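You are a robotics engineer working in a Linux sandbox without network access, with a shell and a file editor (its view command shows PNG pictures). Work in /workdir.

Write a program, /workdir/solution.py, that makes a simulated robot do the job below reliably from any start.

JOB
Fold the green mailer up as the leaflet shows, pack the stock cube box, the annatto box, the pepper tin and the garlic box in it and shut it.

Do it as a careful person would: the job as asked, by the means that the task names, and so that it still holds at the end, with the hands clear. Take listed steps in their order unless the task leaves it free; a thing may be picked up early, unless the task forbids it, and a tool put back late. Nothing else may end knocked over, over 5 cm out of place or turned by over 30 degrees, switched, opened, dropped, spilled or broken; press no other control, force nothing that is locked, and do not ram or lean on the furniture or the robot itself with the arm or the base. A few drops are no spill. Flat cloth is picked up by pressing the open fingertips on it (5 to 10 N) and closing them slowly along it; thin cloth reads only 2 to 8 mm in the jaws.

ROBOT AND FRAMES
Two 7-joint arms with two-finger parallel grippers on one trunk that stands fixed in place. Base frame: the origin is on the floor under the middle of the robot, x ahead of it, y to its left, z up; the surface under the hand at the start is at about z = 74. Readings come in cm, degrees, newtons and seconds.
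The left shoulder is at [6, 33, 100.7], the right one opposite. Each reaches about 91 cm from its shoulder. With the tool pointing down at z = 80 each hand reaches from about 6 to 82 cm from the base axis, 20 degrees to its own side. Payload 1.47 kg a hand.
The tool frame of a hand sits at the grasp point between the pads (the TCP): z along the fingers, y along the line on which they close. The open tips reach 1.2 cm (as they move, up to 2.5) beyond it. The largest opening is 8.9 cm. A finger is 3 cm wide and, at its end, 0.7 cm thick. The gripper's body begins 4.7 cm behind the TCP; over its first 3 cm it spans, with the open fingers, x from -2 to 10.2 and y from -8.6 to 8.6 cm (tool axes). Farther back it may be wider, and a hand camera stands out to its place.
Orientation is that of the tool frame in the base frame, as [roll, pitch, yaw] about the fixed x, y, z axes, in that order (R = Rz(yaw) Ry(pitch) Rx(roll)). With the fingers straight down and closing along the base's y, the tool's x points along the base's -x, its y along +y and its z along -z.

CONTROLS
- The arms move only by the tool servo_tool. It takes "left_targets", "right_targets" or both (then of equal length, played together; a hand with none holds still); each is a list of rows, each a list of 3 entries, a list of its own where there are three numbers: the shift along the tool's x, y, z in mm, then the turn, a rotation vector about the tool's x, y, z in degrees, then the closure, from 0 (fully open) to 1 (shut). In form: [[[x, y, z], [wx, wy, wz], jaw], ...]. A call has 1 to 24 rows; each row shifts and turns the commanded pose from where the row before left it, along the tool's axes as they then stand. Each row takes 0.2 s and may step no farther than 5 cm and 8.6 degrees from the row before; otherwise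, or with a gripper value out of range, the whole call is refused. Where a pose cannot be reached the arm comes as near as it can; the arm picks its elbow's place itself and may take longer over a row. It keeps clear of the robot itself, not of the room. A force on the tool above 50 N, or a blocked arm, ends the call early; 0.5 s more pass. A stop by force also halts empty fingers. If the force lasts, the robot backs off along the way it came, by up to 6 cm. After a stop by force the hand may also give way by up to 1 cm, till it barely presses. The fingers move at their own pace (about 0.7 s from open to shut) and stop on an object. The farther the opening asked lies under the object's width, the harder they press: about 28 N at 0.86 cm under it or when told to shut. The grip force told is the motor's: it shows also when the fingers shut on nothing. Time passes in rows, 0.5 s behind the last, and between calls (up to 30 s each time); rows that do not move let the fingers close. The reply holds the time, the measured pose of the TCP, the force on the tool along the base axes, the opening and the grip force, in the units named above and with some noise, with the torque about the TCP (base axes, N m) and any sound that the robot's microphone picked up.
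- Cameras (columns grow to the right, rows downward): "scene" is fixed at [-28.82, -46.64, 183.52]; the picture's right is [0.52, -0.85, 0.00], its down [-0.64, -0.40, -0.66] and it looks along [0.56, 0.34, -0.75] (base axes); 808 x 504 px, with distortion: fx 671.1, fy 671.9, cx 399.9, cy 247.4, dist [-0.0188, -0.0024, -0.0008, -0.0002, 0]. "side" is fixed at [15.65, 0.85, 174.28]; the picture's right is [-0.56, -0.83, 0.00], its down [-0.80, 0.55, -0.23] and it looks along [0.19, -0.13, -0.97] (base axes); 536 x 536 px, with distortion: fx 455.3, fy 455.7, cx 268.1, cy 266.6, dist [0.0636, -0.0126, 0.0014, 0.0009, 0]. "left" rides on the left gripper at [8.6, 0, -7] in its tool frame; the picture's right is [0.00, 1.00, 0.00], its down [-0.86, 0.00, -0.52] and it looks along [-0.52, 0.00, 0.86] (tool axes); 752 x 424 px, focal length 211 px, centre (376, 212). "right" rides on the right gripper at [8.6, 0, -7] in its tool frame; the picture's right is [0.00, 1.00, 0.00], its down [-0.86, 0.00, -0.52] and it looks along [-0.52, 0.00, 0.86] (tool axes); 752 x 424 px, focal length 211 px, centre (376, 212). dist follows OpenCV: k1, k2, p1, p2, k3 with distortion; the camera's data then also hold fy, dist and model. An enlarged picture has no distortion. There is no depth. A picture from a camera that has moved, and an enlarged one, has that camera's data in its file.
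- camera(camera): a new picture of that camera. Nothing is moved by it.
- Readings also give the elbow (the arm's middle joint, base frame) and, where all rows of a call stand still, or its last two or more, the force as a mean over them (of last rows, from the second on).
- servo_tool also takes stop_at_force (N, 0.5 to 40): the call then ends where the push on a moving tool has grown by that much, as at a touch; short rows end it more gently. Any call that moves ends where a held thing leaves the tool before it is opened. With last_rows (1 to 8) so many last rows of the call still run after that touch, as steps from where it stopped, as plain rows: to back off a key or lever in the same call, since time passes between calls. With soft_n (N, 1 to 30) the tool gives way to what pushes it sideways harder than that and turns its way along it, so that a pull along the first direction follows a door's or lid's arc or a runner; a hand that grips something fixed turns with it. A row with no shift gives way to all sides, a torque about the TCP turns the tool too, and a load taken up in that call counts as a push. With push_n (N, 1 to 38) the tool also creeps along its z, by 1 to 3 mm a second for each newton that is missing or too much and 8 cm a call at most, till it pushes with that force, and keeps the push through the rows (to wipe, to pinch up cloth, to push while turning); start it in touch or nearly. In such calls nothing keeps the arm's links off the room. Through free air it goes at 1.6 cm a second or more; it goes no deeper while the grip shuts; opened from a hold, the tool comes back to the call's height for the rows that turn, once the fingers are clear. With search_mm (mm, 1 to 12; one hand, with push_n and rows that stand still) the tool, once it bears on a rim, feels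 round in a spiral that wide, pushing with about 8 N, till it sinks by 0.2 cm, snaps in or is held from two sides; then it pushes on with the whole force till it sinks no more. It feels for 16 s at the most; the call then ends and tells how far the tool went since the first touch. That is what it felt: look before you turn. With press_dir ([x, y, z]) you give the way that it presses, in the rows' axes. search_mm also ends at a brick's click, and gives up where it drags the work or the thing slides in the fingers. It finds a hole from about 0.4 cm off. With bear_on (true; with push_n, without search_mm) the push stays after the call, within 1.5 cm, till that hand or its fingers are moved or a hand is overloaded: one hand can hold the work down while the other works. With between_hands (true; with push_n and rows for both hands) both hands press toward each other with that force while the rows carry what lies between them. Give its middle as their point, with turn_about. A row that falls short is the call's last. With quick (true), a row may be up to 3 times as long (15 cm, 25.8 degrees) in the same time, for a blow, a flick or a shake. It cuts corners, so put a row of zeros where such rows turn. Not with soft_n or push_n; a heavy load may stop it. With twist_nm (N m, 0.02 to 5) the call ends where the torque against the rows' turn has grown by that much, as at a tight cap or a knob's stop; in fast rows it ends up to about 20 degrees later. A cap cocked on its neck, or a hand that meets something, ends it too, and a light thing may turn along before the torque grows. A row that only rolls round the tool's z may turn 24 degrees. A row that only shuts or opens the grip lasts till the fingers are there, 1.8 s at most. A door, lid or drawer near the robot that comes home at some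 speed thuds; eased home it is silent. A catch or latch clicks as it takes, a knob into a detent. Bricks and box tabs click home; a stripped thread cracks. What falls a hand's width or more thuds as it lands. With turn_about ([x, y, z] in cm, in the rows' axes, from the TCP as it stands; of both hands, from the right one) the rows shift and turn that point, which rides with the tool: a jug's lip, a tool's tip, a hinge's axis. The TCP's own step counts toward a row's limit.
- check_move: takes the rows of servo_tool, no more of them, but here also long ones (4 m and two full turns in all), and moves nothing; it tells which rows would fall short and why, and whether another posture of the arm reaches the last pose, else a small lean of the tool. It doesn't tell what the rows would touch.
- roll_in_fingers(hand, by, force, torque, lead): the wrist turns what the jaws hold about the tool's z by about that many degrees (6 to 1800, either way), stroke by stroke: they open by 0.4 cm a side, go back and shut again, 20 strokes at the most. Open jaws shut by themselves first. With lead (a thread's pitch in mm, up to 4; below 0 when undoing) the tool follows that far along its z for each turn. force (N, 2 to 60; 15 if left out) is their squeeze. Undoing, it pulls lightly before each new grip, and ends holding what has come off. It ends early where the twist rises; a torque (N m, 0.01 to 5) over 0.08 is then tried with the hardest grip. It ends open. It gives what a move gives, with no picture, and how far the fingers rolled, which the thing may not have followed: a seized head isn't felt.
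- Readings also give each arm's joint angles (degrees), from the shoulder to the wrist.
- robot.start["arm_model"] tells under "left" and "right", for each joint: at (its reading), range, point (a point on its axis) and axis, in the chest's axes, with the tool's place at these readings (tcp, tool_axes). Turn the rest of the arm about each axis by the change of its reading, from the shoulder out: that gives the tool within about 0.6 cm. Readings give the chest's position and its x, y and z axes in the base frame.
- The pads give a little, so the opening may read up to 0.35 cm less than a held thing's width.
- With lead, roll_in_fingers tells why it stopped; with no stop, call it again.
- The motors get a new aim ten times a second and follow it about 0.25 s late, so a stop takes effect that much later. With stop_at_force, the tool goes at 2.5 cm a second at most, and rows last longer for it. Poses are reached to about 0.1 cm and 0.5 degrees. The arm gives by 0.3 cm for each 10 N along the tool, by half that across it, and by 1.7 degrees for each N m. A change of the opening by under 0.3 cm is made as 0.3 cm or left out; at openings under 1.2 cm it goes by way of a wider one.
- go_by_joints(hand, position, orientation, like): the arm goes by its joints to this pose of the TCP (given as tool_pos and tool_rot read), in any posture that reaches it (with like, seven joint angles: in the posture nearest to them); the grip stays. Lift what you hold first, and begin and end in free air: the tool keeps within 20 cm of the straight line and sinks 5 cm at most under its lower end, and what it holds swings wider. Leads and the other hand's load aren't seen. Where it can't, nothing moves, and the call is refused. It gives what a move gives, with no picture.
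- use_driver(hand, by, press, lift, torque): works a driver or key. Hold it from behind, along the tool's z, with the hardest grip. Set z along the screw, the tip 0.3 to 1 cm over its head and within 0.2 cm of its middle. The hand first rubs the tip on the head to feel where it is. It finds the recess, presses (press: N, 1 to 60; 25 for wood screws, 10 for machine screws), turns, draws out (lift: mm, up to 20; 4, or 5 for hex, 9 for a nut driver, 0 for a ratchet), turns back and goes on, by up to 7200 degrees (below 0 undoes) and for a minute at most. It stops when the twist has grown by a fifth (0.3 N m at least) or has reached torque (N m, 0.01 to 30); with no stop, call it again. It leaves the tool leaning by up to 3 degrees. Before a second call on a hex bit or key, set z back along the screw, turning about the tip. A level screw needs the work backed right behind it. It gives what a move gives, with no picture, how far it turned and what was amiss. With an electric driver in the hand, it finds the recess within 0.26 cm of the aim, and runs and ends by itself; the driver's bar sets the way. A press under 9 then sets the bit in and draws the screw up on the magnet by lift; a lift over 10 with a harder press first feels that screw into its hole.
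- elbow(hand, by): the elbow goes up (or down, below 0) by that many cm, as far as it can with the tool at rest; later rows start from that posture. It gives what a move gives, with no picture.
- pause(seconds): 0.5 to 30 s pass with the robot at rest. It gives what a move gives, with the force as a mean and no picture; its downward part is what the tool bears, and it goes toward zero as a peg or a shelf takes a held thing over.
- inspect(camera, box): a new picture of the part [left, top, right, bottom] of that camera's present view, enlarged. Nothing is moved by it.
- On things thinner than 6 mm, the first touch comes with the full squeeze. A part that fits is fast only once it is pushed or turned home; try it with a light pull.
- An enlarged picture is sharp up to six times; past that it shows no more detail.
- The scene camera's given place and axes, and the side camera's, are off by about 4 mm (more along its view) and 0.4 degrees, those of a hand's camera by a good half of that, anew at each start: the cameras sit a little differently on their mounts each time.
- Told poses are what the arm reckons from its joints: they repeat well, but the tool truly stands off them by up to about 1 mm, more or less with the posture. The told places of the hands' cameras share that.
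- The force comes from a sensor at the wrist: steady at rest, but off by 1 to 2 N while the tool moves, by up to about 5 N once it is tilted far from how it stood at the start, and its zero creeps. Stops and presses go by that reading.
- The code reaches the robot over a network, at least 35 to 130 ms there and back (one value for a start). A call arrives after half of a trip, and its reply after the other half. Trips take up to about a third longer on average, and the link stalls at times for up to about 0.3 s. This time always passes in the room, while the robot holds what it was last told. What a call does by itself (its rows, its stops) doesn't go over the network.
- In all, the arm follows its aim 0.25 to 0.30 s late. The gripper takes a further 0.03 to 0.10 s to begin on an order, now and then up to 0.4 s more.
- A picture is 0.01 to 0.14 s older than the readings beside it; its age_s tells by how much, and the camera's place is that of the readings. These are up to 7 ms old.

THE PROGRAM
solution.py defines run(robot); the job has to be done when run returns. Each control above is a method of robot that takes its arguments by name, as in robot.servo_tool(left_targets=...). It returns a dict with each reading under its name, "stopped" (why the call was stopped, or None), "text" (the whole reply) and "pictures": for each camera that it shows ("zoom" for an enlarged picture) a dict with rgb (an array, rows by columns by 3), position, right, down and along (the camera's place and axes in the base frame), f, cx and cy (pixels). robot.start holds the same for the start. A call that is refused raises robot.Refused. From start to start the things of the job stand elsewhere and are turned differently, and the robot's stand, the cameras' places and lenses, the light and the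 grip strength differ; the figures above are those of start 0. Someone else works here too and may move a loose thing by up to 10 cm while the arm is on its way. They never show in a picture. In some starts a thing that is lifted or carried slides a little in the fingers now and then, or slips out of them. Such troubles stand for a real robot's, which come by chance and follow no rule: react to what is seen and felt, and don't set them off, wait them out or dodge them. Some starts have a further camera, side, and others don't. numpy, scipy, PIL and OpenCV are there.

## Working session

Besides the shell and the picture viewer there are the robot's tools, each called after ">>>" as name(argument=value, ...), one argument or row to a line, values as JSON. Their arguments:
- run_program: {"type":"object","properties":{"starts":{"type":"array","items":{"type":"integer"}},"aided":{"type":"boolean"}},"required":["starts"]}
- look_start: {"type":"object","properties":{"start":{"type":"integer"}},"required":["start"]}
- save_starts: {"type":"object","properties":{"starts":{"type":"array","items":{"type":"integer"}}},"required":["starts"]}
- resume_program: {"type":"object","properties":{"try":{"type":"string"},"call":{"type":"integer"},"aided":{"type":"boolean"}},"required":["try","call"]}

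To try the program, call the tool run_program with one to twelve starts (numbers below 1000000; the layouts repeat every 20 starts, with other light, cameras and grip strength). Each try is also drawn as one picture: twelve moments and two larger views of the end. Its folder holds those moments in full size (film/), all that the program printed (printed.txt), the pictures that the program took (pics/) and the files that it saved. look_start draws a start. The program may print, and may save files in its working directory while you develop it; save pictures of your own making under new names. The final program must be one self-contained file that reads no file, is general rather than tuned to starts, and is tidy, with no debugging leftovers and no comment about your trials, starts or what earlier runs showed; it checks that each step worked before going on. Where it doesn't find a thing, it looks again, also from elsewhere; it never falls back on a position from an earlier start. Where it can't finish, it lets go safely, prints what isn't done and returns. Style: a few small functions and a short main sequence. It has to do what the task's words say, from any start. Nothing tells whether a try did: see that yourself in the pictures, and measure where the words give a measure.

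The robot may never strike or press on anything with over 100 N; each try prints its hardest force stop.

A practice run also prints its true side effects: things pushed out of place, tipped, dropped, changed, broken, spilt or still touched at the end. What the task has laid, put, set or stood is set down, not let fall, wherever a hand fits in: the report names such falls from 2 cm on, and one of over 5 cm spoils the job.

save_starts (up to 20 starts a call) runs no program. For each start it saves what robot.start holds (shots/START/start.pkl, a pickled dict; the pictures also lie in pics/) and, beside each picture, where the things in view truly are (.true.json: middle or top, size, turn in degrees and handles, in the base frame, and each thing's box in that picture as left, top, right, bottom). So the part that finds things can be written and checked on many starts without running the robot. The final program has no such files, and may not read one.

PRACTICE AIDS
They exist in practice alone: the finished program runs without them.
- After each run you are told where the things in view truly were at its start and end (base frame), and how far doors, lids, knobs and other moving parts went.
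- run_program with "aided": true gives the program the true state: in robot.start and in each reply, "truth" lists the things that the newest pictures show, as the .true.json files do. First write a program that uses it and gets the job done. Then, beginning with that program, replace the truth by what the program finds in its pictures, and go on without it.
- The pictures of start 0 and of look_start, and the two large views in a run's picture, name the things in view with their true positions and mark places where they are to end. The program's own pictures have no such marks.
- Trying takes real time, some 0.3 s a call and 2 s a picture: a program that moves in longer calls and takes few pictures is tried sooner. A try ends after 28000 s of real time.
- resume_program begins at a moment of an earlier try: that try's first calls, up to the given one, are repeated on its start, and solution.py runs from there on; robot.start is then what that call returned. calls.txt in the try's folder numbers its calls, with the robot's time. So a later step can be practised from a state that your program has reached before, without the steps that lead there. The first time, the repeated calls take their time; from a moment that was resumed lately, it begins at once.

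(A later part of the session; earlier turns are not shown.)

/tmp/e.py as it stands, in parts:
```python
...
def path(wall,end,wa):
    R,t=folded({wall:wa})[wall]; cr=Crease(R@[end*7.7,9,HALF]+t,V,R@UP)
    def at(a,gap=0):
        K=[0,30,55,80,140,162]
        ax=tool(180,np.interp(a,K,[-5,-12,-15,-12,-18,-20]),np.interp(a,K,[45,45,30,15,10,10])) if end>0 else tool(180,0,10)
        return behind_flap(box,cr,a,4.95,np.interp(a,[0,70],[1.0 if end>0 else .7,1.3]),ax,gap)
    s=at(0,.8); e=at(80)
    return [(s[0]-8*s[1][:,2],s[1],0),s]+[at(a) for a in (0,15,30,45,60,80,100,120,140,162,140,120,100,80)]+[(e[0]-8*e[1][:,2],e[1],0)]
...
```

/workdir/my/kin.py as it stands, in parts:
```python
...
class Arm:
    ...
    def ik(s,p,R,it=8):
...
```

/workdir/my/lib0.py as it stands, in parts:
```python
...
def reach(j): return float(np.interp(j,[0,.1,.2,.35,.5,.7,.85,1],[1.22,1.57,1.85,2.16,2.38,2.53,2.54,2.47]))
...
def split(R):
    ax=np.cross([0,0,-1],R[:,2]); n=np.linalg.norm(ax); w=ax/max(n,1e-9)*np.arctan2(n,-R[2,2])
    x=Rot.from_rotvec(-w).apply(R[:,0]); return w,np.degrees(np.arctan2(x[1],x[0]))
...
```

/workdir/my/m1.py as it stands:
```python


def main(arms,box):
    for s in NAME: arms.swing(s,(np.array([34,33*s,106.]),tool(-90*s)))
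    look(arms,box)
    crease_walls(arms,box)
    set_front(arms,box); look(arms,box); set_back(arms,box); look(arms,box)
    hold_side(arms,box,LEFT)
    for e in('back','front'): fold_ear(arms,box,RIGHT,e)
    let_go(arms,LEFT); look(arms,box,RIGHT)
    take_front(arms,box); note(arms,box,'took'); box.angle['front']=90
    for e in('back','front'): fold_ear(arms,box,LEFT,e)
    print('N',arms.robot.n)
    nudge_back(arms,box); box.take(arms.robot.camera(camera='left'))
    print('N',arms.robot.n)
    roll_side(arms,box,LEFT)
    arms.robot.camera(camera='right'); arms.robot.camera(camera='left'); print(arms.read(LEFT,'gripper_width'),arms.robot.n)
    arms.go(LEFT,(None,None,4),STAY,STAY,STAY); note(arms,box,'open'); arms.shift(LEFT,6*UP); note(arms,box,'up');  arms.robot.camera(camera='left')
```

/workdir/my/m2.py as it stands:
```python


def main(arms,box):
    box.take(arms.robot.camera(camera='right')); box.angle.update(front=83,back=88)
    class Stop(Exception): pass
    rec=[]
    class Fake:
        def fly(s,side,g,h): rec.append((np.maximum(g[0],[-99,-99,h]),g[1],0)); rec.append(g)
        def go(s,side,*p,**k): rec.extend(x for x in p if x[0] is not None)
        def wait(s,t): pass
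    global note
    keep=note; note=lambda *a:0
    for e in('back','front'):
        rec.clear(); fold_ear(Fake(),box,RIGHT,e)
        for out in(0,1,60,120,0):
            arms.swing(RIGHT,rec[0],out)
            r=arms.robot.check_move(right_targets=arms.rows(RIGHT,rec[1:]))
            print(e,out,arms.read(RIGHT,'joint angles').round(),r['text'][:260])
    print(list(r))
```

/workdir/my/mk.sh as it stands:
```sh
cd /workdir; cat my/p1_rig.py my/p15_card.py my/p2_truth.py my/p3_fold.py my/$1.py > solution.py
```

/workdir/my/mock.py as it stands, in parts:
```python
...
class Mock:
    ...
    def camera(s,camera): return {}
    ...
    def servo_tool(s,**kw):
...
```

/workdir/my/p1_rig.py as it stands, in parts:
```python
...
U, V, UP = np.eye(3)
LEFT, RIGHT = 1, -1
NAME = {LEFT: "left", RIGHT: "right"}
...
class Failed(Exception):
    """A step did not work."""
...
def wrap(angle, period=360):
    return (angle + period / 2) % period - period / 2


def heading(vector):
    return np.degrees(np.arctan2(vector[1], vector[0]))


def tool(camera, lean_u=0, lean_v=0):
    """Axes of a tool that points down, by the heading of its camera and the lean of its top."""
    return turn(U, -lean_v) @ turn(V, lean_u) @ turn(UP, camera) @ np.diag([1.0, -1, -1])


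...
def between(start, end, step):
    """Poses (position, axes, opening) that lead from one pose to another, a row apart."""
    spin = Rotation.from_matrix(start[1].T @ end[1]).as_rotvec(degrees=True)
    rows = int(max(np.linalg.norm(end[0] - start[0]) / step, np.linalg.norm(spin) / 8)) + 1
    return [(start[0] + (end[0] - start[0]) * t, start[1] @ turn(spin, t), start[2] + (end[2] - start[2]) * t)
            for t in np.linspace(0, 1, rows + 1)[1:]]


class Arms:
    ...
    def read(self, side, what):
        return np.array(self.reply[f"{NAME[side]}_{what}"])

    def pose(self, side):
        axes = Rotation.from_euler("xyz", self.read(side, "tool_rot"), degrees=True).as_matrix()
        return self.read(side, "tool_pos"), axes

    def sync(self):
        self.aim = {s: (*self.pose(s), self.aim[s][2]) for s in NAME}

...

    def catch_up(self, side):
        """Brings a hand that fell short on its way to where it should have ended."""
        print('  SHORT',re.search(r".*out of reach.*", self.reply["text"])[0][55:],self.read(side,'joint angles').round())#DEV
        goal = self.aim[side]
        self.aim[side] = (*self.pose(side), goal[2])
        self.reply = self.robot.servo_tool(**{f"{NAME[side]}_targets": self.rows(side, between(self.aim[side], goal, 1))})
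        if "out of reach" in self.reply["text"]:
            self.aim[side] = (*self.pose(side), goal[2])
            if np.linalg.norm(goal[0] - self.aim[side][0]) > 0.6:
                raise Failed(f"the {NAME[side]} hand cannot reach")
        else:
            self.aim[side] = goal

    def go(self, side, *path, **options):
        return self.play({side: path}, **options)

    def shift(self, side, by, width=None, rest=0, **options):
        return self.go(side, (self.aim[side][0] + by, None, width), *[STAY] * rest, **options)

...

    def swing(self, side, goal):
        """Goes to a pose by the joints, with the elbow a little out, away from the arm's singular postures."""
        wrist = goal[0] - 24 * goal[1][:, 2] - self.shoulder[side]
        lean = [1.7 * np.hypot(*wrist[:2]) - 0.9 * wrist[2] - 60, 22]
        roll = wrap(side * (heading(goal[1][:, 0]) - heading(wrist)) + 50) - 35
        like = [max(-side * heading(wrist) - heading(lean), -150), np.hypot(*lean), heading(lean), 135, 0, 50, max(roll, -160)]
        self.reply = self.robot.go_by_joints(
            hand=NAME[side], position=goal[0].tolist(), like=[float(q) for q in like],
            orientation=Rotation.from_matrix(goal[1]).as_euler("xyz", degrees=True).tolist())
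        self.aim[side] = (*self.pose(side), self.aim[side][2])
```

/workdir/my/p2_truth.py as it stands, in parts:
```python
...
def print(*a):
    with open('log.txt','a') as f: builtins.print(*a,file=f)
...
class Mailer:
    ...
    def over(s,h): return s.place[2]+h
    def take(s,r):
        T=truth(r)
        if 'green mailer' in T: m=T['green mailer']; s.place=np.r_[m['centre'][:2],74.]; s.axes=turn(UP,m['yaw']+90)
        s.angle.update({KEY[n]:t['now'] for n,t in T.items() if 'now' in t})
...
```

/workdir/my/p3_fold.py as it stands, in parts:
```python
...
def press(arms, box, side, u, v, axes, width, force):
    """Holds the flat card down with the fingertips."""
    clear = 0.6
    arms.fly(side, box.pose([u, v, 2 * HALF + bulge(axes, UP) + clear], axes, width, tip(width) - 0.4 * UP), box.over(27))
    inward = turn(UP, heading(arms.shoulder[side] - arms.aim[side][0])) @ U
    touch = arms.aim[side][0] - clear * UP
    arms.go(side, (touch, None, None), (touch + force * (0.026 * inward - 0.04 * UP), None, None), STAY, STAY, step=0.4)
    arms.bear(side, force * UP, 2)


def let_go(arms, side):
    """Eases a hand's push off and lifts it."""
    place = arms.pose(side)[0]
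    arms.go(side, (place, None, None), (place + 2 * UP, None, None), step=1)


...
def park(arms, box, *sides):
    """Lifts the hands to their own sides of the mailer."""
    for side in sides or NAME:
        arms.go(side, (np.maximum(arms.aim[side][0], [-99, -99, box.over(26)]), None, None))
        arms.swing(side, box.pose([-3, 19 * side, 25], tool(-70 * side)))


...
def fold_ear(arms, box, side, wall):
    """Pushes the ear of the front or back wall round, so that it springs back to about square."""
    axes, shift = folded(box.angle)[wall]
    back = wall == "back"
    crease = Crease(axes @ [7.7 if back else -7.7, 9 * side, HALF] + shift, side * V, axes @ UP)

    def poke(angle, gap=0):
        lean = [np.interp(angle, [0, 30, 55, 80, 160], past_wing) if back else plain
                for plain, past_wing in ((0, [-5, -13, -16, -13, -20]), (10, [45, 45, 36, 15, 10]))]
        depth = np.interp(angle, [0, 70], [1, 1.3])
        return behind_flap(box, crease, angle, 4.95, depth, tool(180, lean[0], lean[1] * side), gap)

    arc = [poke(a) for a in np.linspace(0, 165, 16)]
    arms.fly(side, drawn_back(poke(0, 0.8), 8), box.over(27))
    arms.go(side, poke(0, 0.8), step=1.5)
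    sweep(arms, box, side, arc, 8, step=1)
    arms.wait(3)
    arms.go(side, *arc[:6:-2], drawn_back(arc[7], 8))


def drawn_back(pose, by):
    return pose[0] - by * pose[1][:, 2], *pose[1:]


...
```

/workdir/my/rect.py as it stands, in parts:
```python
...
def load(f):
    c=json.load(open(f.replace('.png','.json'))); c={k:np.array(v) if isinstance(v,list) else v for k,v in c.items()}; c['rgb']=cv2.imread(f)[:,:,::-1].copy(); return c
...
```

```bash
cd /workdir; d=runs/042_start0; sed -n 2,24p $d/log.txt | cut -c1-110; python - <<'E'
import re
L=[l for l in open('/workdir/runs/042_start0/joints.txt')]
last=[None,None]
for l in L:
    n,k=l.split()[:2]; q=[list(map(int,x.split())) for x in re.findall(r'\[(.*?)\]',l)]
    for i in(0,1):
        if last[i] is None or max(abs(a-b) for a,b in zip(q[i],last[i]))>38: print(n,k,'LR'[i],*q[i]); last[i]=q[i]
E
```

```text
down -0.24 t38 Fl[-1.7  1.1 25.2] Fr[-0.4 -0.8  4.8] M [-0.   0.1  0.2] 0 
peel -0 r16.53 ex0.9 t41 Fl[-1.5  0.9 24.8] Fr[-8.4 -0.5  4.7] M [-0.   0.1  0.2] 0 
peel 2 r16.42 ex-1.4 t42 back=2 Fl[-0.2  0.5 24.1] Fr[-6.1 -0.5 -0.4] M [ 0.1 -0.1  0.3] 1 2
peel 7 r16.38 ex-0.4 t44 back=6 front=2 Fl[-0.   0.1 24. ] Fr[-7.2  0.3  0.2] M [ 0.1 -0.1  0.7] 1 6
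peel 15 r16.36 ex-1.3 t46 back=12 front=6 Fl[-0.   0.2 24. ] Fr[-6.4  1.3  0. ] M [ 0.2 -0.1  1.4] 1 13
peel 23 r16.36 ex-1.1 t48 back=18 front=7 lid=2 Fl[ 0.2  0.2 24.3] Fr[-6.6  0.   0.8] M [ 0.4 -0.1  2.2] 1 20
peel 31 r16.30 ex-1.3 t51 back=28 Fl[ 0.2  0.2 23.9] Fr[-6.2 -0.6  1.7] M [ 0.7 -0.   2.8] 1 28
peel 40 r16.29 ex-1.2 t53 back=36 Fl[ 0.2  0.1 23.9] Fr[-6.  -0.9  2.6] M [ 1.1 -0.1  3.4] 1 36
peeled t61 back=11 front=0 Fl[ 0.3  0.1 24. ] M [ 0.2 -0.1  1.2] 1 11
0 t67 back=31 front=2 Fl[ 0.1  0.1 24.1] Fr[-1.3 -0.  -0.6] M [ 0.9 -0.1  3.1] 1 32
5 t71 back=57 front=4 Fl[ 0.2  0.1 24.1] Fr[-1.9 -0.8  0.4] M [ 2.6 -0.   4.9] 1 59
10 t74 back=86 Fl[ 0.3  0.  23.7] Fr[-1.3  0.5  0. ] M [5.1 0.  5.5] 1 87
0 t85 back=71 front=18 Fl[ 0.2  0.  23.9] Fr[ 0.8 -0.3  2.7] M [ 3.7 -0.   5.3] 1 71
4 t88 back=44 front=44 Fl[ 0.2  0.3 24.3] Fr[-0.6 -2.3  3.2] M [ 1.6 -0.   4. ] 1 45
0 t96 front=64 Fr[ 0.7 -0.2  1.2] M [ 0.8 -0.   2.5] 0 25
4 t99 front=89 Fr[ 1.3 -0.2  1.5] M [0.3 0.  0.2] 0 
0 t100 front=97 Fr[ 0.5 -1.2  4.9] M [0.3 0.  0.2] 0 
2 t102 front=111 lid=-0 Fr[0.2 0.  1.6] M [0.2 0.  0.2] 0 
4 t104 front=126 Fr[-0.1  0.1  3.1] M [0.1 0.  0.1] 0 
6 t106 Rfe=-6 front=140 Lfe=-6 Fr[0.2 0.  3.7] M [0.1 0.  0.1] 0 
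held t118 Rfe=-8 Lfe=-8 Fr[ 0.  -0.3  3.8] M [0.1 0.  0.1] 0 
free t123 Rfe=-1 front=84 back=43 Lfe=-1 M [0.1 0.  0.1] 0 
LOOK 57 t129 [34.2  6.5] -6 front=84 back=43
1 g L -146 44 157 135 -15 87 -72
1 g R 69 -47 -49 126 -34 89 -149
2 g R -147 44 158 135 -15 86 -72
6 g R -102 38 152 138 -17 77 -4
10 g L -35 17 64 103 15 82 14
15 g R -61 22 131 124 -21 72 -5
16 s R -64 -18 129 142 24 28 -38
33 s R -63 -1 125 141 -18 35 -8
35 s R -79 -13 121 120 13 54 -49
38 s R -76 19 121 152 29 12 -70
42 g L -132 44 156 142 -17 80 -43
44 s R -27 33 80 161 32 -20 -74
47 s R -30 39 64 141 31 29 -72
50 s R -21 35 80 162 37 -30 -78
54 s R -114 36 169 157 12 26 -41
55 g R -102 38 152 138 -18 77 -5
59 g R -116 57 142 157 -7 49 -46
60 s R -76 53 68 161 -88 13 -12
65 g L 4 22 26 88 10 66 -72
67 s L 11 -27 30 150 41 50 -83
83 g L -132 44 155 142 -17 80 -43
84 s R -96 75 127 156 -38 57 -22
89 g L -111 40 151 140 -19 78 -131
90 s L -102 8 130 163 -16 23 -138
93 g R -112 48 131 152 6 38 -160
94 s R -83 50 82 160 -28 9 -155
96 s R 12 5 37 160 17 -6 -146
97 s R 50 10 -3 144 -60 9 -72
99 s R -77 39 112 159 -68 32 -85
101 g R -97 47 155 147 -15 68 -111
103 s R -82 13 130 167 -14 14 -118
105 s R -65 -12 123 145 40 24 -155
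107 s R -85 25 130 154 -20 37 -117
110 s L -110 41 150 142 -20 76 -130
111 g L -138 52 161 147 -15 83 -39
113 g R -99 37 151 138 -17 77 -8
117 g R -94 54 149 162 -34 32 -14
118 s R -115 6 158 174 -35 -26 -17
119 s R -117 -21 149 149 -77 -40 28
121 g L -121 63 117 142 -11 62 -165
123 s L -98 74 69 150 -58 32 -156
124 s L -96 43 90 166 -86 24 -105
```

```bash
cd /workdir
python - <<'E'
s=open('my/p1_rig.py').read()
i=s.index('    def swing'); j=s.index('        self.reply = self.robot.go_by_joints')
s=s[:i]+'''    def swing(self, side, goal):
        """Goes to a pose by the joints, which leaves the elbow up and the wrist unwound."""
        bearing = heading(goal[0] - 24 * goal[1][:, 2] - self.shoulder[side])
        like = [-side * bearing, -10, 0, 120, 0, 70, max(wrap(side * (heading(goal[1][:, 0]) - bearing) + 40) - 40, -170)]
'''+s[j:]
i=s.index('    def catch_up'); j=s.index('    def go(')
s=s[:i]+'''    def catch_up(self, side):
        """Brings a hand that fell short on its way to where it should have ended, if need be with another elbow."""
        goal = self.aim[side]
        for by in (0, -3, 6):
            print('  SHORT',by,re.search(r".*out of reach.*", self.reply["text"])[0][55:200],self.read(side,'joint angles').round())#DEV
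            if by:
                self.reply = self.robot.elbow(hand=NAME[side], by=by)
            self.aim[side] = (*self.pose(side), goal[2])
            rows = self.rows(side, between(self.aim[side], goal, 1))
            self.reply = self.robot.servo_tool(**{f"{NAME[side]}_targets": rows[:24]})
            if "out of reach" not in self.reply["text"] and len(rows) <= 24:
                self.aim[side] = goal
                return
        self.aim[side] = (*self.pose(side), goal[2])
        if np.linalg.norm(goal[0] - self.aim[side][0]) > 0.6:
            raise Failed(f"the {NAME[side]} hand cannot reach")

'''+s[j:]
open('my/p1_rig.py','w').write(s)
s=open('my/p3_fold.py').read()
s=s.replace("box.over(26)","box.over(29)").replace("[-3, 19 * side, 25]","[-3, 19 * side, 27]").replace("box.over(27)","box.over(29)")
s=s.replace("arms.go(side, *arc[:6:-2], drawn_back(arc[7], 8))","arms.go(side, *arc[:6:-2], drawn_back(arc[7], 3))")
open('my/p3_fold.py','w').write(s)
m=open('my/m1.py').read()
i=m.index("    for s in NAME: arms.swing"); j=m.index("    for e in('back','front'): fold_ear(arms,box,RIGHT,e)")
open('my/m2.py','w').write(m[:i]+"    box.take(arms.robot.camera(camera='right')); box.angle.update(front=83,back=88)\n"+m[j:].replace("let_go(arms,LEFT)","arms.shift(LEFT,3*UP,step=.5); arms.sync()"))
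E
sh my/mk.sh m2; python -c "import solution"
```

```text
(no output)
```

>>> resume_program(
  try="040_start0",
  call=95,
  aided=true,
)

```text
start 0: the program ran to its end; ended at 220 s after 17 calls; force stops 0; side effects: mailer is still touched; mailer left side is still touched; mailer right back ear is still touched; picture: runs/043_start0/film.png
truly, at the start (base frame, cm): green mailer middle [34.1, 6.5, 74.1], turned -96.0 degrees; stock cube box middle [48.9, -22.3, 75.8], turned 162.0 degrees; green mailer inside top [34.5, 6.5, 74.3], turned -96.0 degrees; annatto box middle [47.1, -29.1, 75.8], turned 155.0 degrees; pepper tin middle [43.8, -35.3, 75.8], turned 161.0 degrees; garlic box middle [42.0, -42.1, 75.8], turned 157.0 degrees; green mailer right lid wing middle [49.4, -5.4, 74.1], turned to 0.0 degrees (shut 90.0, open 0.0); green mailer right back ear middle [41.0, -5.6, 74.1], turned to 0.0 degrees (shut 90.0, open 0.0); green mailer lid middle [50.4, 4.8, 74.1], turned to -0.0 degrees (shut 90.0, open 0.0); green mailer back wall middle [42.4, 5.7, 74.1], turned to -0.0 degrees (shut 90.0, open 0.0); seasoning board middle [45.2, -32.9, 75.6], turned 159.0 degrees; green mailer tuck flap middle [58.2, 4.0, 74.1], turned to -0.0 degrees (shut 90.0, open 0.0); green mailer right outer wall middle [32.8, -5.6, 74.1], turned to -0.0 degrees (shut 90.0, open 0.0); green mailer right wall top middle [32.5, -8.9, 74.1], turned to 0.0 degrees (shut 90.0, open 0.0); green mailer left lid wing middle [51.6, 15.1, 74.1], turned to 0.0 degrees (shut 90.0, open 0.0); green mailer right inner wall middle [32.2, -12.0, 74.1], turned to 0.0 degrees (shut 90.0, open 0.0)
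truly, at the end (base frame, cm): green mailer middle [34.4, 6.5, 74.1], turned -96.0 degrees; stock cube box middle [48.9, -22.3, 75.8], turned 162.0 degrees; green mailer inside top [34.8, 6.5, 74.3], turned -96.0 degrees; annatto box middle [47.1, -29.1, 75.8], turned 155.0 degrees; pepper tin middle [43.8, -35.3, 75.8], turned 161.0 degrees; garlic box middle [42.0, -42.1, 75.8], turned 157.0 degrees; green mailer right back ear middle [36.6, -3.4, 77.0], turned to 73.6 degrees (shut 90.0, open 0.0); green mailer left outer wall middle [35.6, 18.7, 74.1], turned to -0.0 degrees (shut 90.0, open 0.0); green mailer right outer wall middle [33.2, -5.7, 74.2], turned to 0.0 degrees (shut 90.0, open 0.0); green mailer left front ear middle [29.8, 18.4, 76.9], turned to -1.0 degrees (shut 90.0, open 0.0); green mailer right wall top middle [32.8, -8.9, 74.2], turned to -0.3 degrees (shut 90.0, open 0.0); green mailer left wall top middle [35.9, 21.9, 74.1], turned to 0.2 degrees (shut 90.0, open 0.0); green mailer left back ear middle [41.5, 17.1, 76.9], turned to -11.8 degrees (shut 90.0, open 0.0); green mailer right front ear middle [27.5, -4.2, 76.9], turned to -1.0 degrees (shut 90.0, open 0.0); green mailer right lid wing middle [39.1, -4.4, 85.2], turned to 0.5 degrees (shut 90.0, open 0.0); green mailer right inner wall middle [32.5, -12.1, 74.2], turned to 0.3 degrees (shut 90.0, open 0.0)
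truly, parts that move: green mailer right lid wing turns from 90 (shut) to 0 (open) degrees: 0 at the start, 0 to 0.5 on the way, 0.5 at the end; green mailer right back ear turns from 90 (shut) to 0 (open) degrees: 0 at the start, -11.8 to 73.6 on the way, 73.6 at the end; green mailer lid turns from 90 (shut) to 0 (open) degrees: -0 at the start, -0 to 1.5 on the way, 1.4 at the end; green mailer back wall turns from 90 (shut) to 0 (open) degrees: -0 at the start, -0 to 87.2 on the way, 87.2 at the end; green mailer tuck flap turns from 90 (shut) to 0 (open) degrees: -0 at the start, -0 to 1.3 on the way, 1.3 at the end; green mailer right outer wall turns from 90 (shut) to 0 (open) degrees: -0 at the start, -0 to -0 on the way, 0 at the end; green mailer right wall top turns from 90 (shut) to 0 (open) degrees: 0 at the start, -0.3 to 0 on the way, -0.3 at the end; green mailer left lid wing turns from 90 (shut) to 0 (open) degrees: 0 at the start, 0 to 0.4 on the way, 0.4 at the end
```

```bash
cd /workdir; d=$(ls -d runs/*|tail -1); echo $d; cat $d/log.txt
```

```text
runs/043_start0
  SHORT 0 an: row 10 (row 10: joint 1 at its end (1 is at the shoulder); short by 0.3 cm and 2.0 degrees) [ 176.   -9. -123.  158.   50.  -11. -172.]
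  SHORT -3 an: row 1 (row 1: joint 1 at its end (1 is at the shoulder); short by 0.3 cm and 2.0 degrees) [ 176.   -9. -123.  158.   50.  -11. -172.]
  SHORT 6 an: row 1 (row 1: joint 1, 7 at its end (1 is at the shoulder); short by 0.4 cm and 2.0 degrees) [ 176.   -9. -123.  158.   50.  -11. -172.]
0 t215 Rbe=71 Lbe=-12 front=83 back=88 Fl[-1.6  0.8 21.4] Fr[ 0.2 -0.7  0.8] M [0.  0.  0.1] 0 
  SHORT 0 an: row 1 (row 1: joint 1, 7 at its end (1 is at the shoulder); short by 0.7 cm and 3.0 degrees) [ 175.   -9. -122.  158.   50.  -11. -172.]
  SHORT -3 an: row 1 (row 1: joint 1, 7 at its end (1 is at the shoulder); short by 0.8 cm and 2.0 degrees) [ 176.   -9. -122.  158.   50.  -11. -172.]
  SHORT 6 an: row 1 (row 1: joint 1, 7 at its end (1 is at the shoulder); short by 0.9 cm and 2.0 degrees) [ 174.   -9. -121.  159.   50.  -13. -172.]
Traceback (most recent call last):
<run_path>.Failed: the right hand cannot reach
 [array([  49.,    1.,  -18.,  157.,    1.,   21., -156.]), array([ 174.,   -9., -121.,  159.,   50.,  -13., -172.])]
fail t220 Rbe=74 Fl[-1.5  0.8 21.4] Fr[-0.1 -0.6  0.8] M [0.  0.  0.1] 0 
```

```bash
cd /workdir
cat > my/m2.py <<'E'


def main(arms,box):
    import pickle
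    box.place=box.place+[0,0,1.]; box.angle.update(front=83,back=88); data=[]
    def rowwise(side,path,step):
        for pose in path:
            for p in between(arms.aim[side],pose,step):
                q=arms.read(side,'joint angles'); a=arms.aim[side]
                arms.reply=arms.robot.servo_tool(**{f"{NAME[side]}_targets":arms.rows(side,[p,p] if len(data)%2 else [p])}); arms.aim[side]=p
                bad='out of reach' in arms.reply['text']
                data.append((side,q,arms.read(side,'joint angles'),a,p,bad))
                if bad: arms.sync(); return
    for s in NAME: arms.swing(s,(np.array([34,40*s,106.]),tool(-90*s)))
    for s,cam,L in((RIGHT,180,[(-5,45),(-13,45),(-16,36),(-13,15),(-20,10)]),(RIGHT,110,[(-10,32),(-15,32),(-15,28),(-12,15),(-27,10)]),(LEFT,180,[(0,30),(0,25),(0,15),(0,22),(0,0)]),(RIGHT,180,[(0,30),(0,25),(0,15),(0,22),(0,0)])):
        P=[box.pose([u,v*s,3],tool(cam,l[0],l[1]*s)) for (u,v),l in zip([(6,13),(4,12.5),(2.5,11.5),(1.5,10),(3,5)],L)]
        top=(P[0][0]+22*UP,P[0][1],0); arms.swing(s,top); arms.go(s,top); print(arms.read(s,'joint angles'))
        rowwise(s,P[:1],4.5); rowwise(s,P[1:],1); print(len(data),arms.read(s,'joint angles'))
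        arms.swing(s,(np.array([34,40*s,106.]),tool(-90*s)))
    pickle.dump(data,open('ik.pkl','wb'))
E
sh my/mk.sh m2; python -c "import solution"
```

```text
(no output)
```

>>> run_program(
  starts=[0],
  aided=true,
)

```text
start 0: the program ran to its end; ended at 107 s after 93 calls; force stops 1, the hardest at 50 N; side effects: none; picture: runs/044_start0/film.png
truly, at the start (base frame, cm): green mailer middle [34.1, 6.5, 74.1], turned -96.0 degrees; stock cube box middle [48.9, -22.3, 75.8], turned 162.0 degrees; green mailer inside top [34.5, 6.5, 74.3], turned -96.0 degrees; annatto box middle [47.1, -29.1, 75.8], turned 155.0 degrees; pepper tin middle [43.8, -35.3, 75.8], turned 161.0 degrees; garlic box middle [42.0, -42.1, 75.8], turned 157.0 degrees; green mailer right lid wing middle [49.4, -5.4, 74.1], turned to 0.0 degrees (shut 90.0, open 0.0); green mailer right back ear middle [41.0, -5.6, 74.1], turned to 0.0 degrees (shut 90.0, open 0.0); green mailer lid middle [50.4, 4.8, 74.1], turned to -0.0 degrees (shut 90.0, open 0.0); green mailer back wall middle [42.4, 5.7, 74.1], turned to -0.0 degrees (shut 90.0, open 0.0); seasoning board middle [45.2, -32.9, 75.6], turned 159.0 degrees; green mailer tuck flap middle [58.2, 4.0, 74.1], turned to -0.0 degrees (shut 90.0, open 0.0); green mailer right outer wall middle [32.8, -5.6, 74.1], turned to -0.0 degrees (shut 90.0, open 0.0); green mailer right wall top middle [32.5, -8.9, 74.1], turned to 0.0 degrees (shut 90.0, open 0.0); green mailer left lid wing middle [51.6, 15.1, 74.1], turned to 0.0 degrees (shut 90.0, open 0.0); green mailer right inner wall middle [32.2, -12.0, 74.1], turned to 0.0 degrees (shut 90.0, open 0.0)
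truly, at the end (base frame, cm): green mailer middle [35.8, 5.0, 74.2], turned -98.0 degrees; stock cube box middle [48.9, -22.3, 75.8], turned 162.0 degrees; green mailer inside top [36.2, 5.0, 74.3], turned -98.0 degrees; annatto box middle [47.1, -29.1, 75.8], turned 155.0 degrees; pepper tin middle [43.8, -35.3, 75.8], turned 161.0 degrees; garlic box middle [42.0, -42.1, 75.8], turned 157.0 degrees; seasoning board middle [45.2, -32.9, 75.6], turned 159.0 degrees; green mailer left inner wall middle [38.3, 23.5, 74.2], turned to 0.0 degrees (shut 90.0, open 0.0); green mailer left wall top middle [37.9, 20.4, 74.2], turned to 0.0 degrees (shut 90.0, open 0.0); green mailer left outer wall middle [37.4, 17.1, 74.2], turned to -0.0 degrees (shut 90.0, open 0.0); green mailer left front ear middle [29.2, 17.4, 74.2], turned to 0.0 degrees (shut 90.0, open 0.0); green mailer right inner wall middle [33.3, -13.5, 74.2], turned to -0.0 degrees (shut 90.0, open 0.0); green mailer left back ear middle [45.4, 15.2, 74.2], turned to 0.0 degrees (shut 90.0, open 0.0); green mailer right wall top middle [33.7, -10.3, 74.2], turned to -0.0 degrees (shut 90.0, open 0.0)
truly, parts that move: green mailer right lid wing turns from 90 (shut) to 0 (open) degrees: 0 at the start, 0 to 0.1 on the way, 0.1 at the end; green mailer right back ear turns from 90 (shut) to 0 (open) degrees: 0 at the start, 0 to 0.1 on the way, 0.1 at the end; green mailer lid turns from 90 (shut) to 0 (open) degrees: -0 at the start, -0 to -0 on the way, -0 at the end; green mailer back wall turns from 90 (shut) to 0 (open) degrees: -0 at the start, -0 to -0 on the way, 0 at the end; green mailer tuck flap turns from 90 (shut) to 0 (open) degrees: -0 at the start, -0 to -0 on the way, 0 at the end; green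 mailer right outer wall turns from 90 (shut) to 0 (open) degrees: -0 at the start, -0 to 0.1 on the way, 0.1 at the end; green mailer right wall top turns from 90 (shut) to 0 (open) degrees: 0 at the start, 0 to 0 on the way, -0 at the end; green mailer left lid wing turns from 90 (shut) to 0 (open) degrees: 0 at the start, 0 to 0 on the way, 0 at the end
```

```bash
cd /workdir; d=$(ls -d runs/*|tail -1); echo $d; cat $d/log.txt; cp $d/ik.pkl my/; cat > my/fit0.py <<'E'
import pickle,numpy as np,sys
sys.path.insert(0,'my'); from kin import *
np.set_printoptions(precision=2,suppress=True,linewidth=200)
data=pickle.load(open('my/ik.pkl','rb')); A={1:Arm('left'),-1:Arm('right')}
for k,(s,q0,q1,a,p,bad) in enumerate(data):
    x,Q,P,ax=A[s].fk((q0+q1)/2); J=np.r_[np.cross(ax,x-P).T/100,ax.T]; u,sv,vt=np.linalg.svd(J); n=vt[-1]*np.sign(vt[-1][2])
    if k<42 or k%3==0: print(k,*q1.round().astype(int),'| null %.1f'%(n@(q1-q0)),'sv %.3f'%sv[-1],'BAD' if bad else '')
E
python my/fit0.py
```

```text
runs/044_start0
[  53.8  -37.6  -27.1  153.4   31.5   33.3 -167.3]
20 [ 120.3   18.7  -63.1  148.1   18.2    6.3 -129.2]
[ 33.7 -33.3  -2.8 149.1  27.4  39.2 -88. ]
39 [141.4  51.9 -74.8 142.8  79.8  23.2 -96.7]
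  STOP 47 (right hand): the force on the tool passed its limit at 50 N (the r
[  56.8  -31.6  -45.1  134.2    8.6   64.3 -174.3]
59 [ 129.1  -14.5  -96.9  145.5  -25.5   35.3 -132.6]
[  45.4  -27.1  -17.1  140.6   21.7   49.9 -156.4]
79 [ 176.5  -21.1 -128.1  129.7  -26.    39.9 -106.7]
0 64 -37 -38 158 29 24 -170 | null -11.5 sv 0.122 
1 77 -37 -52 161 26 15 -172 | null -10.7 sv 0.097 
2 92 -38 -69 163 20 5 -174 | null -11.4 sv 0.084 
3 106 -41 -86 164 16 -4 -176 | null -5.7 sv 0.085 
4 118 -46 -103 163 7 -12 -176 | null -9.6 sv 0.096 
5 121 -45 -106 166 -1 -19 -168 | null -12.2 sv 0.100 
6 124 -44 -108 168 0 -26 -168 | null -0.2 sv 0.094 
7 129 -43 -110 170 0 -33 -165 | null -3.5 sv 0.088 
8 134 -38 -110 170 2 -34 -161 | null -3.6 sv 0.081 
9 139 -32 -108 170 8 -35 -158 | null -0.1 sv 0.072 
10 143 -27 -106 170 12 -34 -155 | null -0.2 sv 0.063 
11 144 -16 -100 167 19 -23 -151 | null -0.1 sv 0.049 
12 143 -5 -94 163 23 -10 -147 | null 0.1 sv 0.025 
13 141 5 -89 158 24 2 -143 | null 5.3 sv 0.004 
14 128 6 -77 157 16 2 -136 | null -6.7 sv 0.013 
15 123 9 -70 155 17 2 -134 | null -0.4 sv 0.019 
16 122 11 -67 154 18 3 -133 | null 0.2 sv 0.027 
17 120 13 -65 152 18 4 -132 | null 0.3 sv 0.034 
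18 120 16 -64 150 18 5 -130 | null 0.3 sv 0.043 
19 120 19 -63 148 18 6 -129 | null 0.3 sv 0.053 
20 36 -30 -4 154 31 32 -93 | null -0.2 sv 0.170 
21 42 -25 -8 157 38 23 -100 | null -0.3 sv 0.135 
22 51 -18 -14 158 51 15 -112 | null -0.4 sv 0.092 
23 62 -9 -23 155 78 11 -137 | null -2.3 sv 0.059 
24 63 2 -24 151 102 15 -161 | null -0.9 sv 0.065 
25 64 1 -23 151 109 13 -166 | null 0.2 sv 0.078 
26 65 1 -22 151 117 11 -172 | null 0.1 sv 0.076 
27 138 53 -90 159 117 54 -142 | null -123.8 sv 0.104 
28 141 54 -90 158 116 51 -138 | null -0.1 sv 0.113 
29 144 54 -90 158 113 49 -134 | null 0.0 sv 0.113 
30 144 54 -90 156 106 48 -128 | null 0.2 sv 0.114 
31 144 55 -90 153 98 48 -121 | null 0.3 sv 0.118 
32 143 56 -89 150 91 48 -116 | null 0.4 sv 0.124 
33 144 57 -88 149 91 46 -114 | null 0.1 sv 0.129 
34 144 59 -86 148 91 44 -110 | null 0.1 sv 0.132 
35 144 54 -83 147 88 36 -108 | null 9.9 sv 0.128 
36 144 55 -80 145 86 33 -105 | null 2.7 sv 0.121 
37 142 50 -77 144 82 26 -101 | null 10.3 sv 0.114 
38 141 52 -75 143 80 23 -97 | null 2.6 sv 0.106 
39 64 -34 -54 139 4 57 -173 | null -11.5 sv 0.142 
40 72 -36 -63 144 -2 50 -172 | null -11.8 sv 0.128 
41 81 -38 -74 147 -9 43 -170 | null -11.2 sv 0.118 
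42 90 -41 -86 148 -18 37 -167 | null -11.6 sv 0.114 
45 96 -42 -96 151 -31 30 -158 | null -0.1 sv 0.112 
48 96 -34 -89 154 -32 29 -150 | null -0.1 sv 0.091 
51 95 -36 -88 158 -32 26 -150 | null -0.0 sv 0.086 
54 105 -26 -86 154 -30 28 -141 | null 0.0 sv 0.075 
57 121 -17 -91 148 -26 33 -135 | null 0.1 sv 0.053 
60 50 -21 -21 149 30 36 -167 | null -0.2 sv 0.154 
63 125 -22 -96 155 29 8 -176 | null -12.2 sv 0.049 
66 124 -16 -90 156 23 9 -164 | null -5.9 sv 0.045 
69 133 -5 -93 152 18 18 -150 | null 3.8 sv 0.018 
72 142 -9 -100 153 18 13 -150 | null -0.1 sv 0.030 
75 169 -11 -126 142 -8 24 -124 | null 0.5 sv 0.058 
78 176 -21 -128 130 -26 40 -107 | null 5.4 sv 0.107 
```

```bash
cd /workdir
cat my/lay.py; python my/lay.py; cat my/mock.py
```

```text
import json,glob,numpy as np
def layouts():
    out=[]
    for s in range(20):
        seen={}
        for f in sorted(glob.glob(f'/workdir/shots/{s}/pics/*.true.json')):
            for t in json.load(open(f))['things']: seen[t['name']]=t
        out.append(seen)
    return out
if __name__=='__main__':
    for s,L in enumerate(layouts()):
        m=L['green mailer']; c=np.array(m['centre'][:2]); a=np.radians(m['yaw']+90); Y=np.array([[np.cos(a),-np.sin(a)],[np.sin(a),np.cos(a)]])
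        loc=lambda p:(Y.T@(np.array(p[:2])-c)).round().astype(int)
        print(s,c,m['yaw']+90,'dL %.0f dR %.0f'%(np.linalg.norm(c-[6,33]),np.linalg.norm(c-[6,-33])),'stock',loc(L['stock cube box']['centre']) if 'stock cube box' in L else None,'garlic',loc(L['garlic box']['centre']) if 'garlic box' in L else None,[ (n[:7],loc(t['centre']),t.get('yaw',0)-m['yaw']) for n,t in L.items() if 'leaf' in n and 'centre' in t])
0 [34.1  6.5] -6.0 dL 39 dR 48 stock [ 18 -27] garlic [ 13 -48] []
1 [31.7 15.5] 10.0 dL 31 dR 55 stock [ -1 -35] garlic [ 20 -34] []
2 [34.2 19.3] -23.0 dL 31 dR 59 stock [ 13 -31] garlic [ 34 -31] []
3 [36.6 24.4] -10.0 dL 32 dR 65 stock [ 31 -30] garlic [ 18 -46] []
4 [33.3  2.8] 10.0 dL 41 dR 45 stock [-11 -38] garlic [  9 -30] []
5 [33.3 14.6] -3.0 dL 33 dR 55 stock [ 11 -25] garlic [ 22 -44] []
6 [34.9 15.5] 16.0 dL 34 dR 56 stock [-10 -34] garlic [  2 -52] []
7 [35.  20.9] -8.0 dL 31 dR 61 stock [ 28 -18] garlic [ 26 -39] []
8 [29.2 11.3] 7.0 dL 32 dR 50 stock [  8 -34] garlic [  1 -54] [('mailer ', array([ 45, -10]), -16.0)]
9 [40.1 22.7] -19.0 dL 36 dR 65 stock [ 15 -23] garlic [ 34 -31] []
10 [42.3 17.2] 17.0 dL 40 dR 62 stock [ 18 -33] garlic [ -3 -29] []
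11 [44.8 21.9] -21.0 dL 40 dR 67 stock [ 25 -34] garlic [  7 -46] []
12 [33.1  4.7] -8.0 dL 39 dR 46 stock [ 13 -25] garlic [ 34 -22] []
13 [40.  17.2] 33.0 dL 37 dR 61 stock [-20 -25] garlic [ -5 -41] []
14 [31.1 28.2] 3.0 dL 26 dR 66 stock [ 27 -33] garlic [  6 -35] []
15 [37.4 13.9] -12.0 dL 37 dR 56 stock [ 12 -25] garlic [ 32 -21] []
16 [31.8 21.8] -1.0 dL 28 dR 61 stock [  3 -50] garlic [  4 -29] []
17 [32.2 -1.9] 33.0 dL 44 dR 41 stock [ -2 -41] garlic [-12 -23] []
18 [43.1 26.3] 12.0 dL 38 dR 70 stock [ 20 -48] garlic [ -1 -45] []
19 [49.9 24.7] -13.0 dL 45 dR 73 stock [  9 -45] garlic [ 26 -33] []
import sys,pickle,inspect; sys.path.insert(0,'/workdir/my')
from kin import *; from lay import layouts
G={}; exec(open('/workdir/solution.py').read(),G); G['print']=lambda *a:None; G['note']=lambda *a:None
G['Arms'].excess=lambda s,side,f:np.zeros(3)
class Mock:
    Refused=RuntimeError
    def __init__(s,n,L):
        s.start=pickle.load(open(f'/workdir/shots/{n}/start.pkl','rb')); s.start['truth']=list(L.values()); s.arms={h:Arm(h) for h in('left','right')}; s.n=n; s.t=0; s.out={}; s.k=0
        s.pose={h:(np.array(s.start[h+'_tool_pos']),np.diag([-1.,1,-1]),0) for h in s.arms}
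    def rep(s):
        r={'stopped':None,'text':'','time':s.t,'truth':s.start['truth']}
        for h,(p,R,j) in s.pose.items(): r.update({h+'_tool_pos':p,h+'_tool_rot':Rot.from_matrix(R).as_euler('xyz',degrees=True),h+'_contact_force':np.zeros(3),h+'_gripper_width':max(8.88*(1-j),s.__dict__.get('w',0)),h+'_joint angles':s.arms[h].q})
        return r
    def pause(s,seconds): s.t+=seconds; return s.rep()
    def camera(s,camera): return {}
    def go_by_joints(s,hand,position,orientation,like):
        R=Rot.from_euler('xyz',orientation,degrees=True).as_matrix(); s.pose[hand]=(np.array(position,float),R,s.pose[hand][2]); s.arms[hand].q=np.array(like,float); s.arms[hand].ik(s.pose[hand][0],R,20); return s.rep()
    def servo_tool(s,**kw):
        names=[f.function for f in inspect.stack(0)]; names=[n for n in names[1:names.index('main')] if n not in('play','go','shift','<lambda>','attempt','sweep')][::-1]; tag='/'.join(names[:2])
        rows={h:kw[h+'_targets'] for h in s.arms if h+'_targets' in kw}; tag+=':'+''.join(h[0] for h in rows); N=len(next(iter(rows.values()))); s.t+=.2*N+.6
        o=s.out.setdefault(tag,{})
        for i in range(N):
            for h in rows:
                p,R,_=s.pose[h]; d,w,j=rows[h][i]; s.pose[h]=(p+R@d/10,R@Rot.from_rotvec(w,degrees=True).as_matrix(),j); s.k+=np.linalg.norm(d)/10+np.linalg.norm(w)/3
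            if s.k<5 and i<N-1: continue
            s.k=0; c={}
            for h in rows:
                a=s.arms[h]; q0=a.q.copy(); e=a.ik(*s.pose[h][:2]); c[h[0]+'ik']=6.3-e*4
                if e>2: a.seed(*s.pose[h][:2])
                m=np.minimum(a.q-a.rng[:,0],a.rng[:,1]-a.q); c[f'{h[0]}J{m.argmin()+1}']=m.min()+2
            c.update(clearance(s.arms,s.pose)); c['hands']+=3; c['lhand-own']+=1; c['rhand-own']+=1
            for k,v in c.items():
                if v<5.5: o[k]=min(o.get(k,9),v-5.5)
        return s.rep()
Ls=layouts(); res={}
for n in map(int,sys.argv[1:]) if sys.argv[1:] else (2,8,9,13,14,17,18,19):
    m=Mock(n,Ls[n]); box=G['Mailer'](); box.take(m.start); G['MOCK']=m; G['main'](G['Arms'](m),box)
    for t,o in m.out.items():
        for k,v in o.items(): res.setdefault(t,{}).setdefault(k,[]).append(f'{n}:{v:.1f}')
for t,o in res.items(): print(t,'|'.join(k+' '+' '.join(v) for k,v in o.items()))
print('time',m.t)
```

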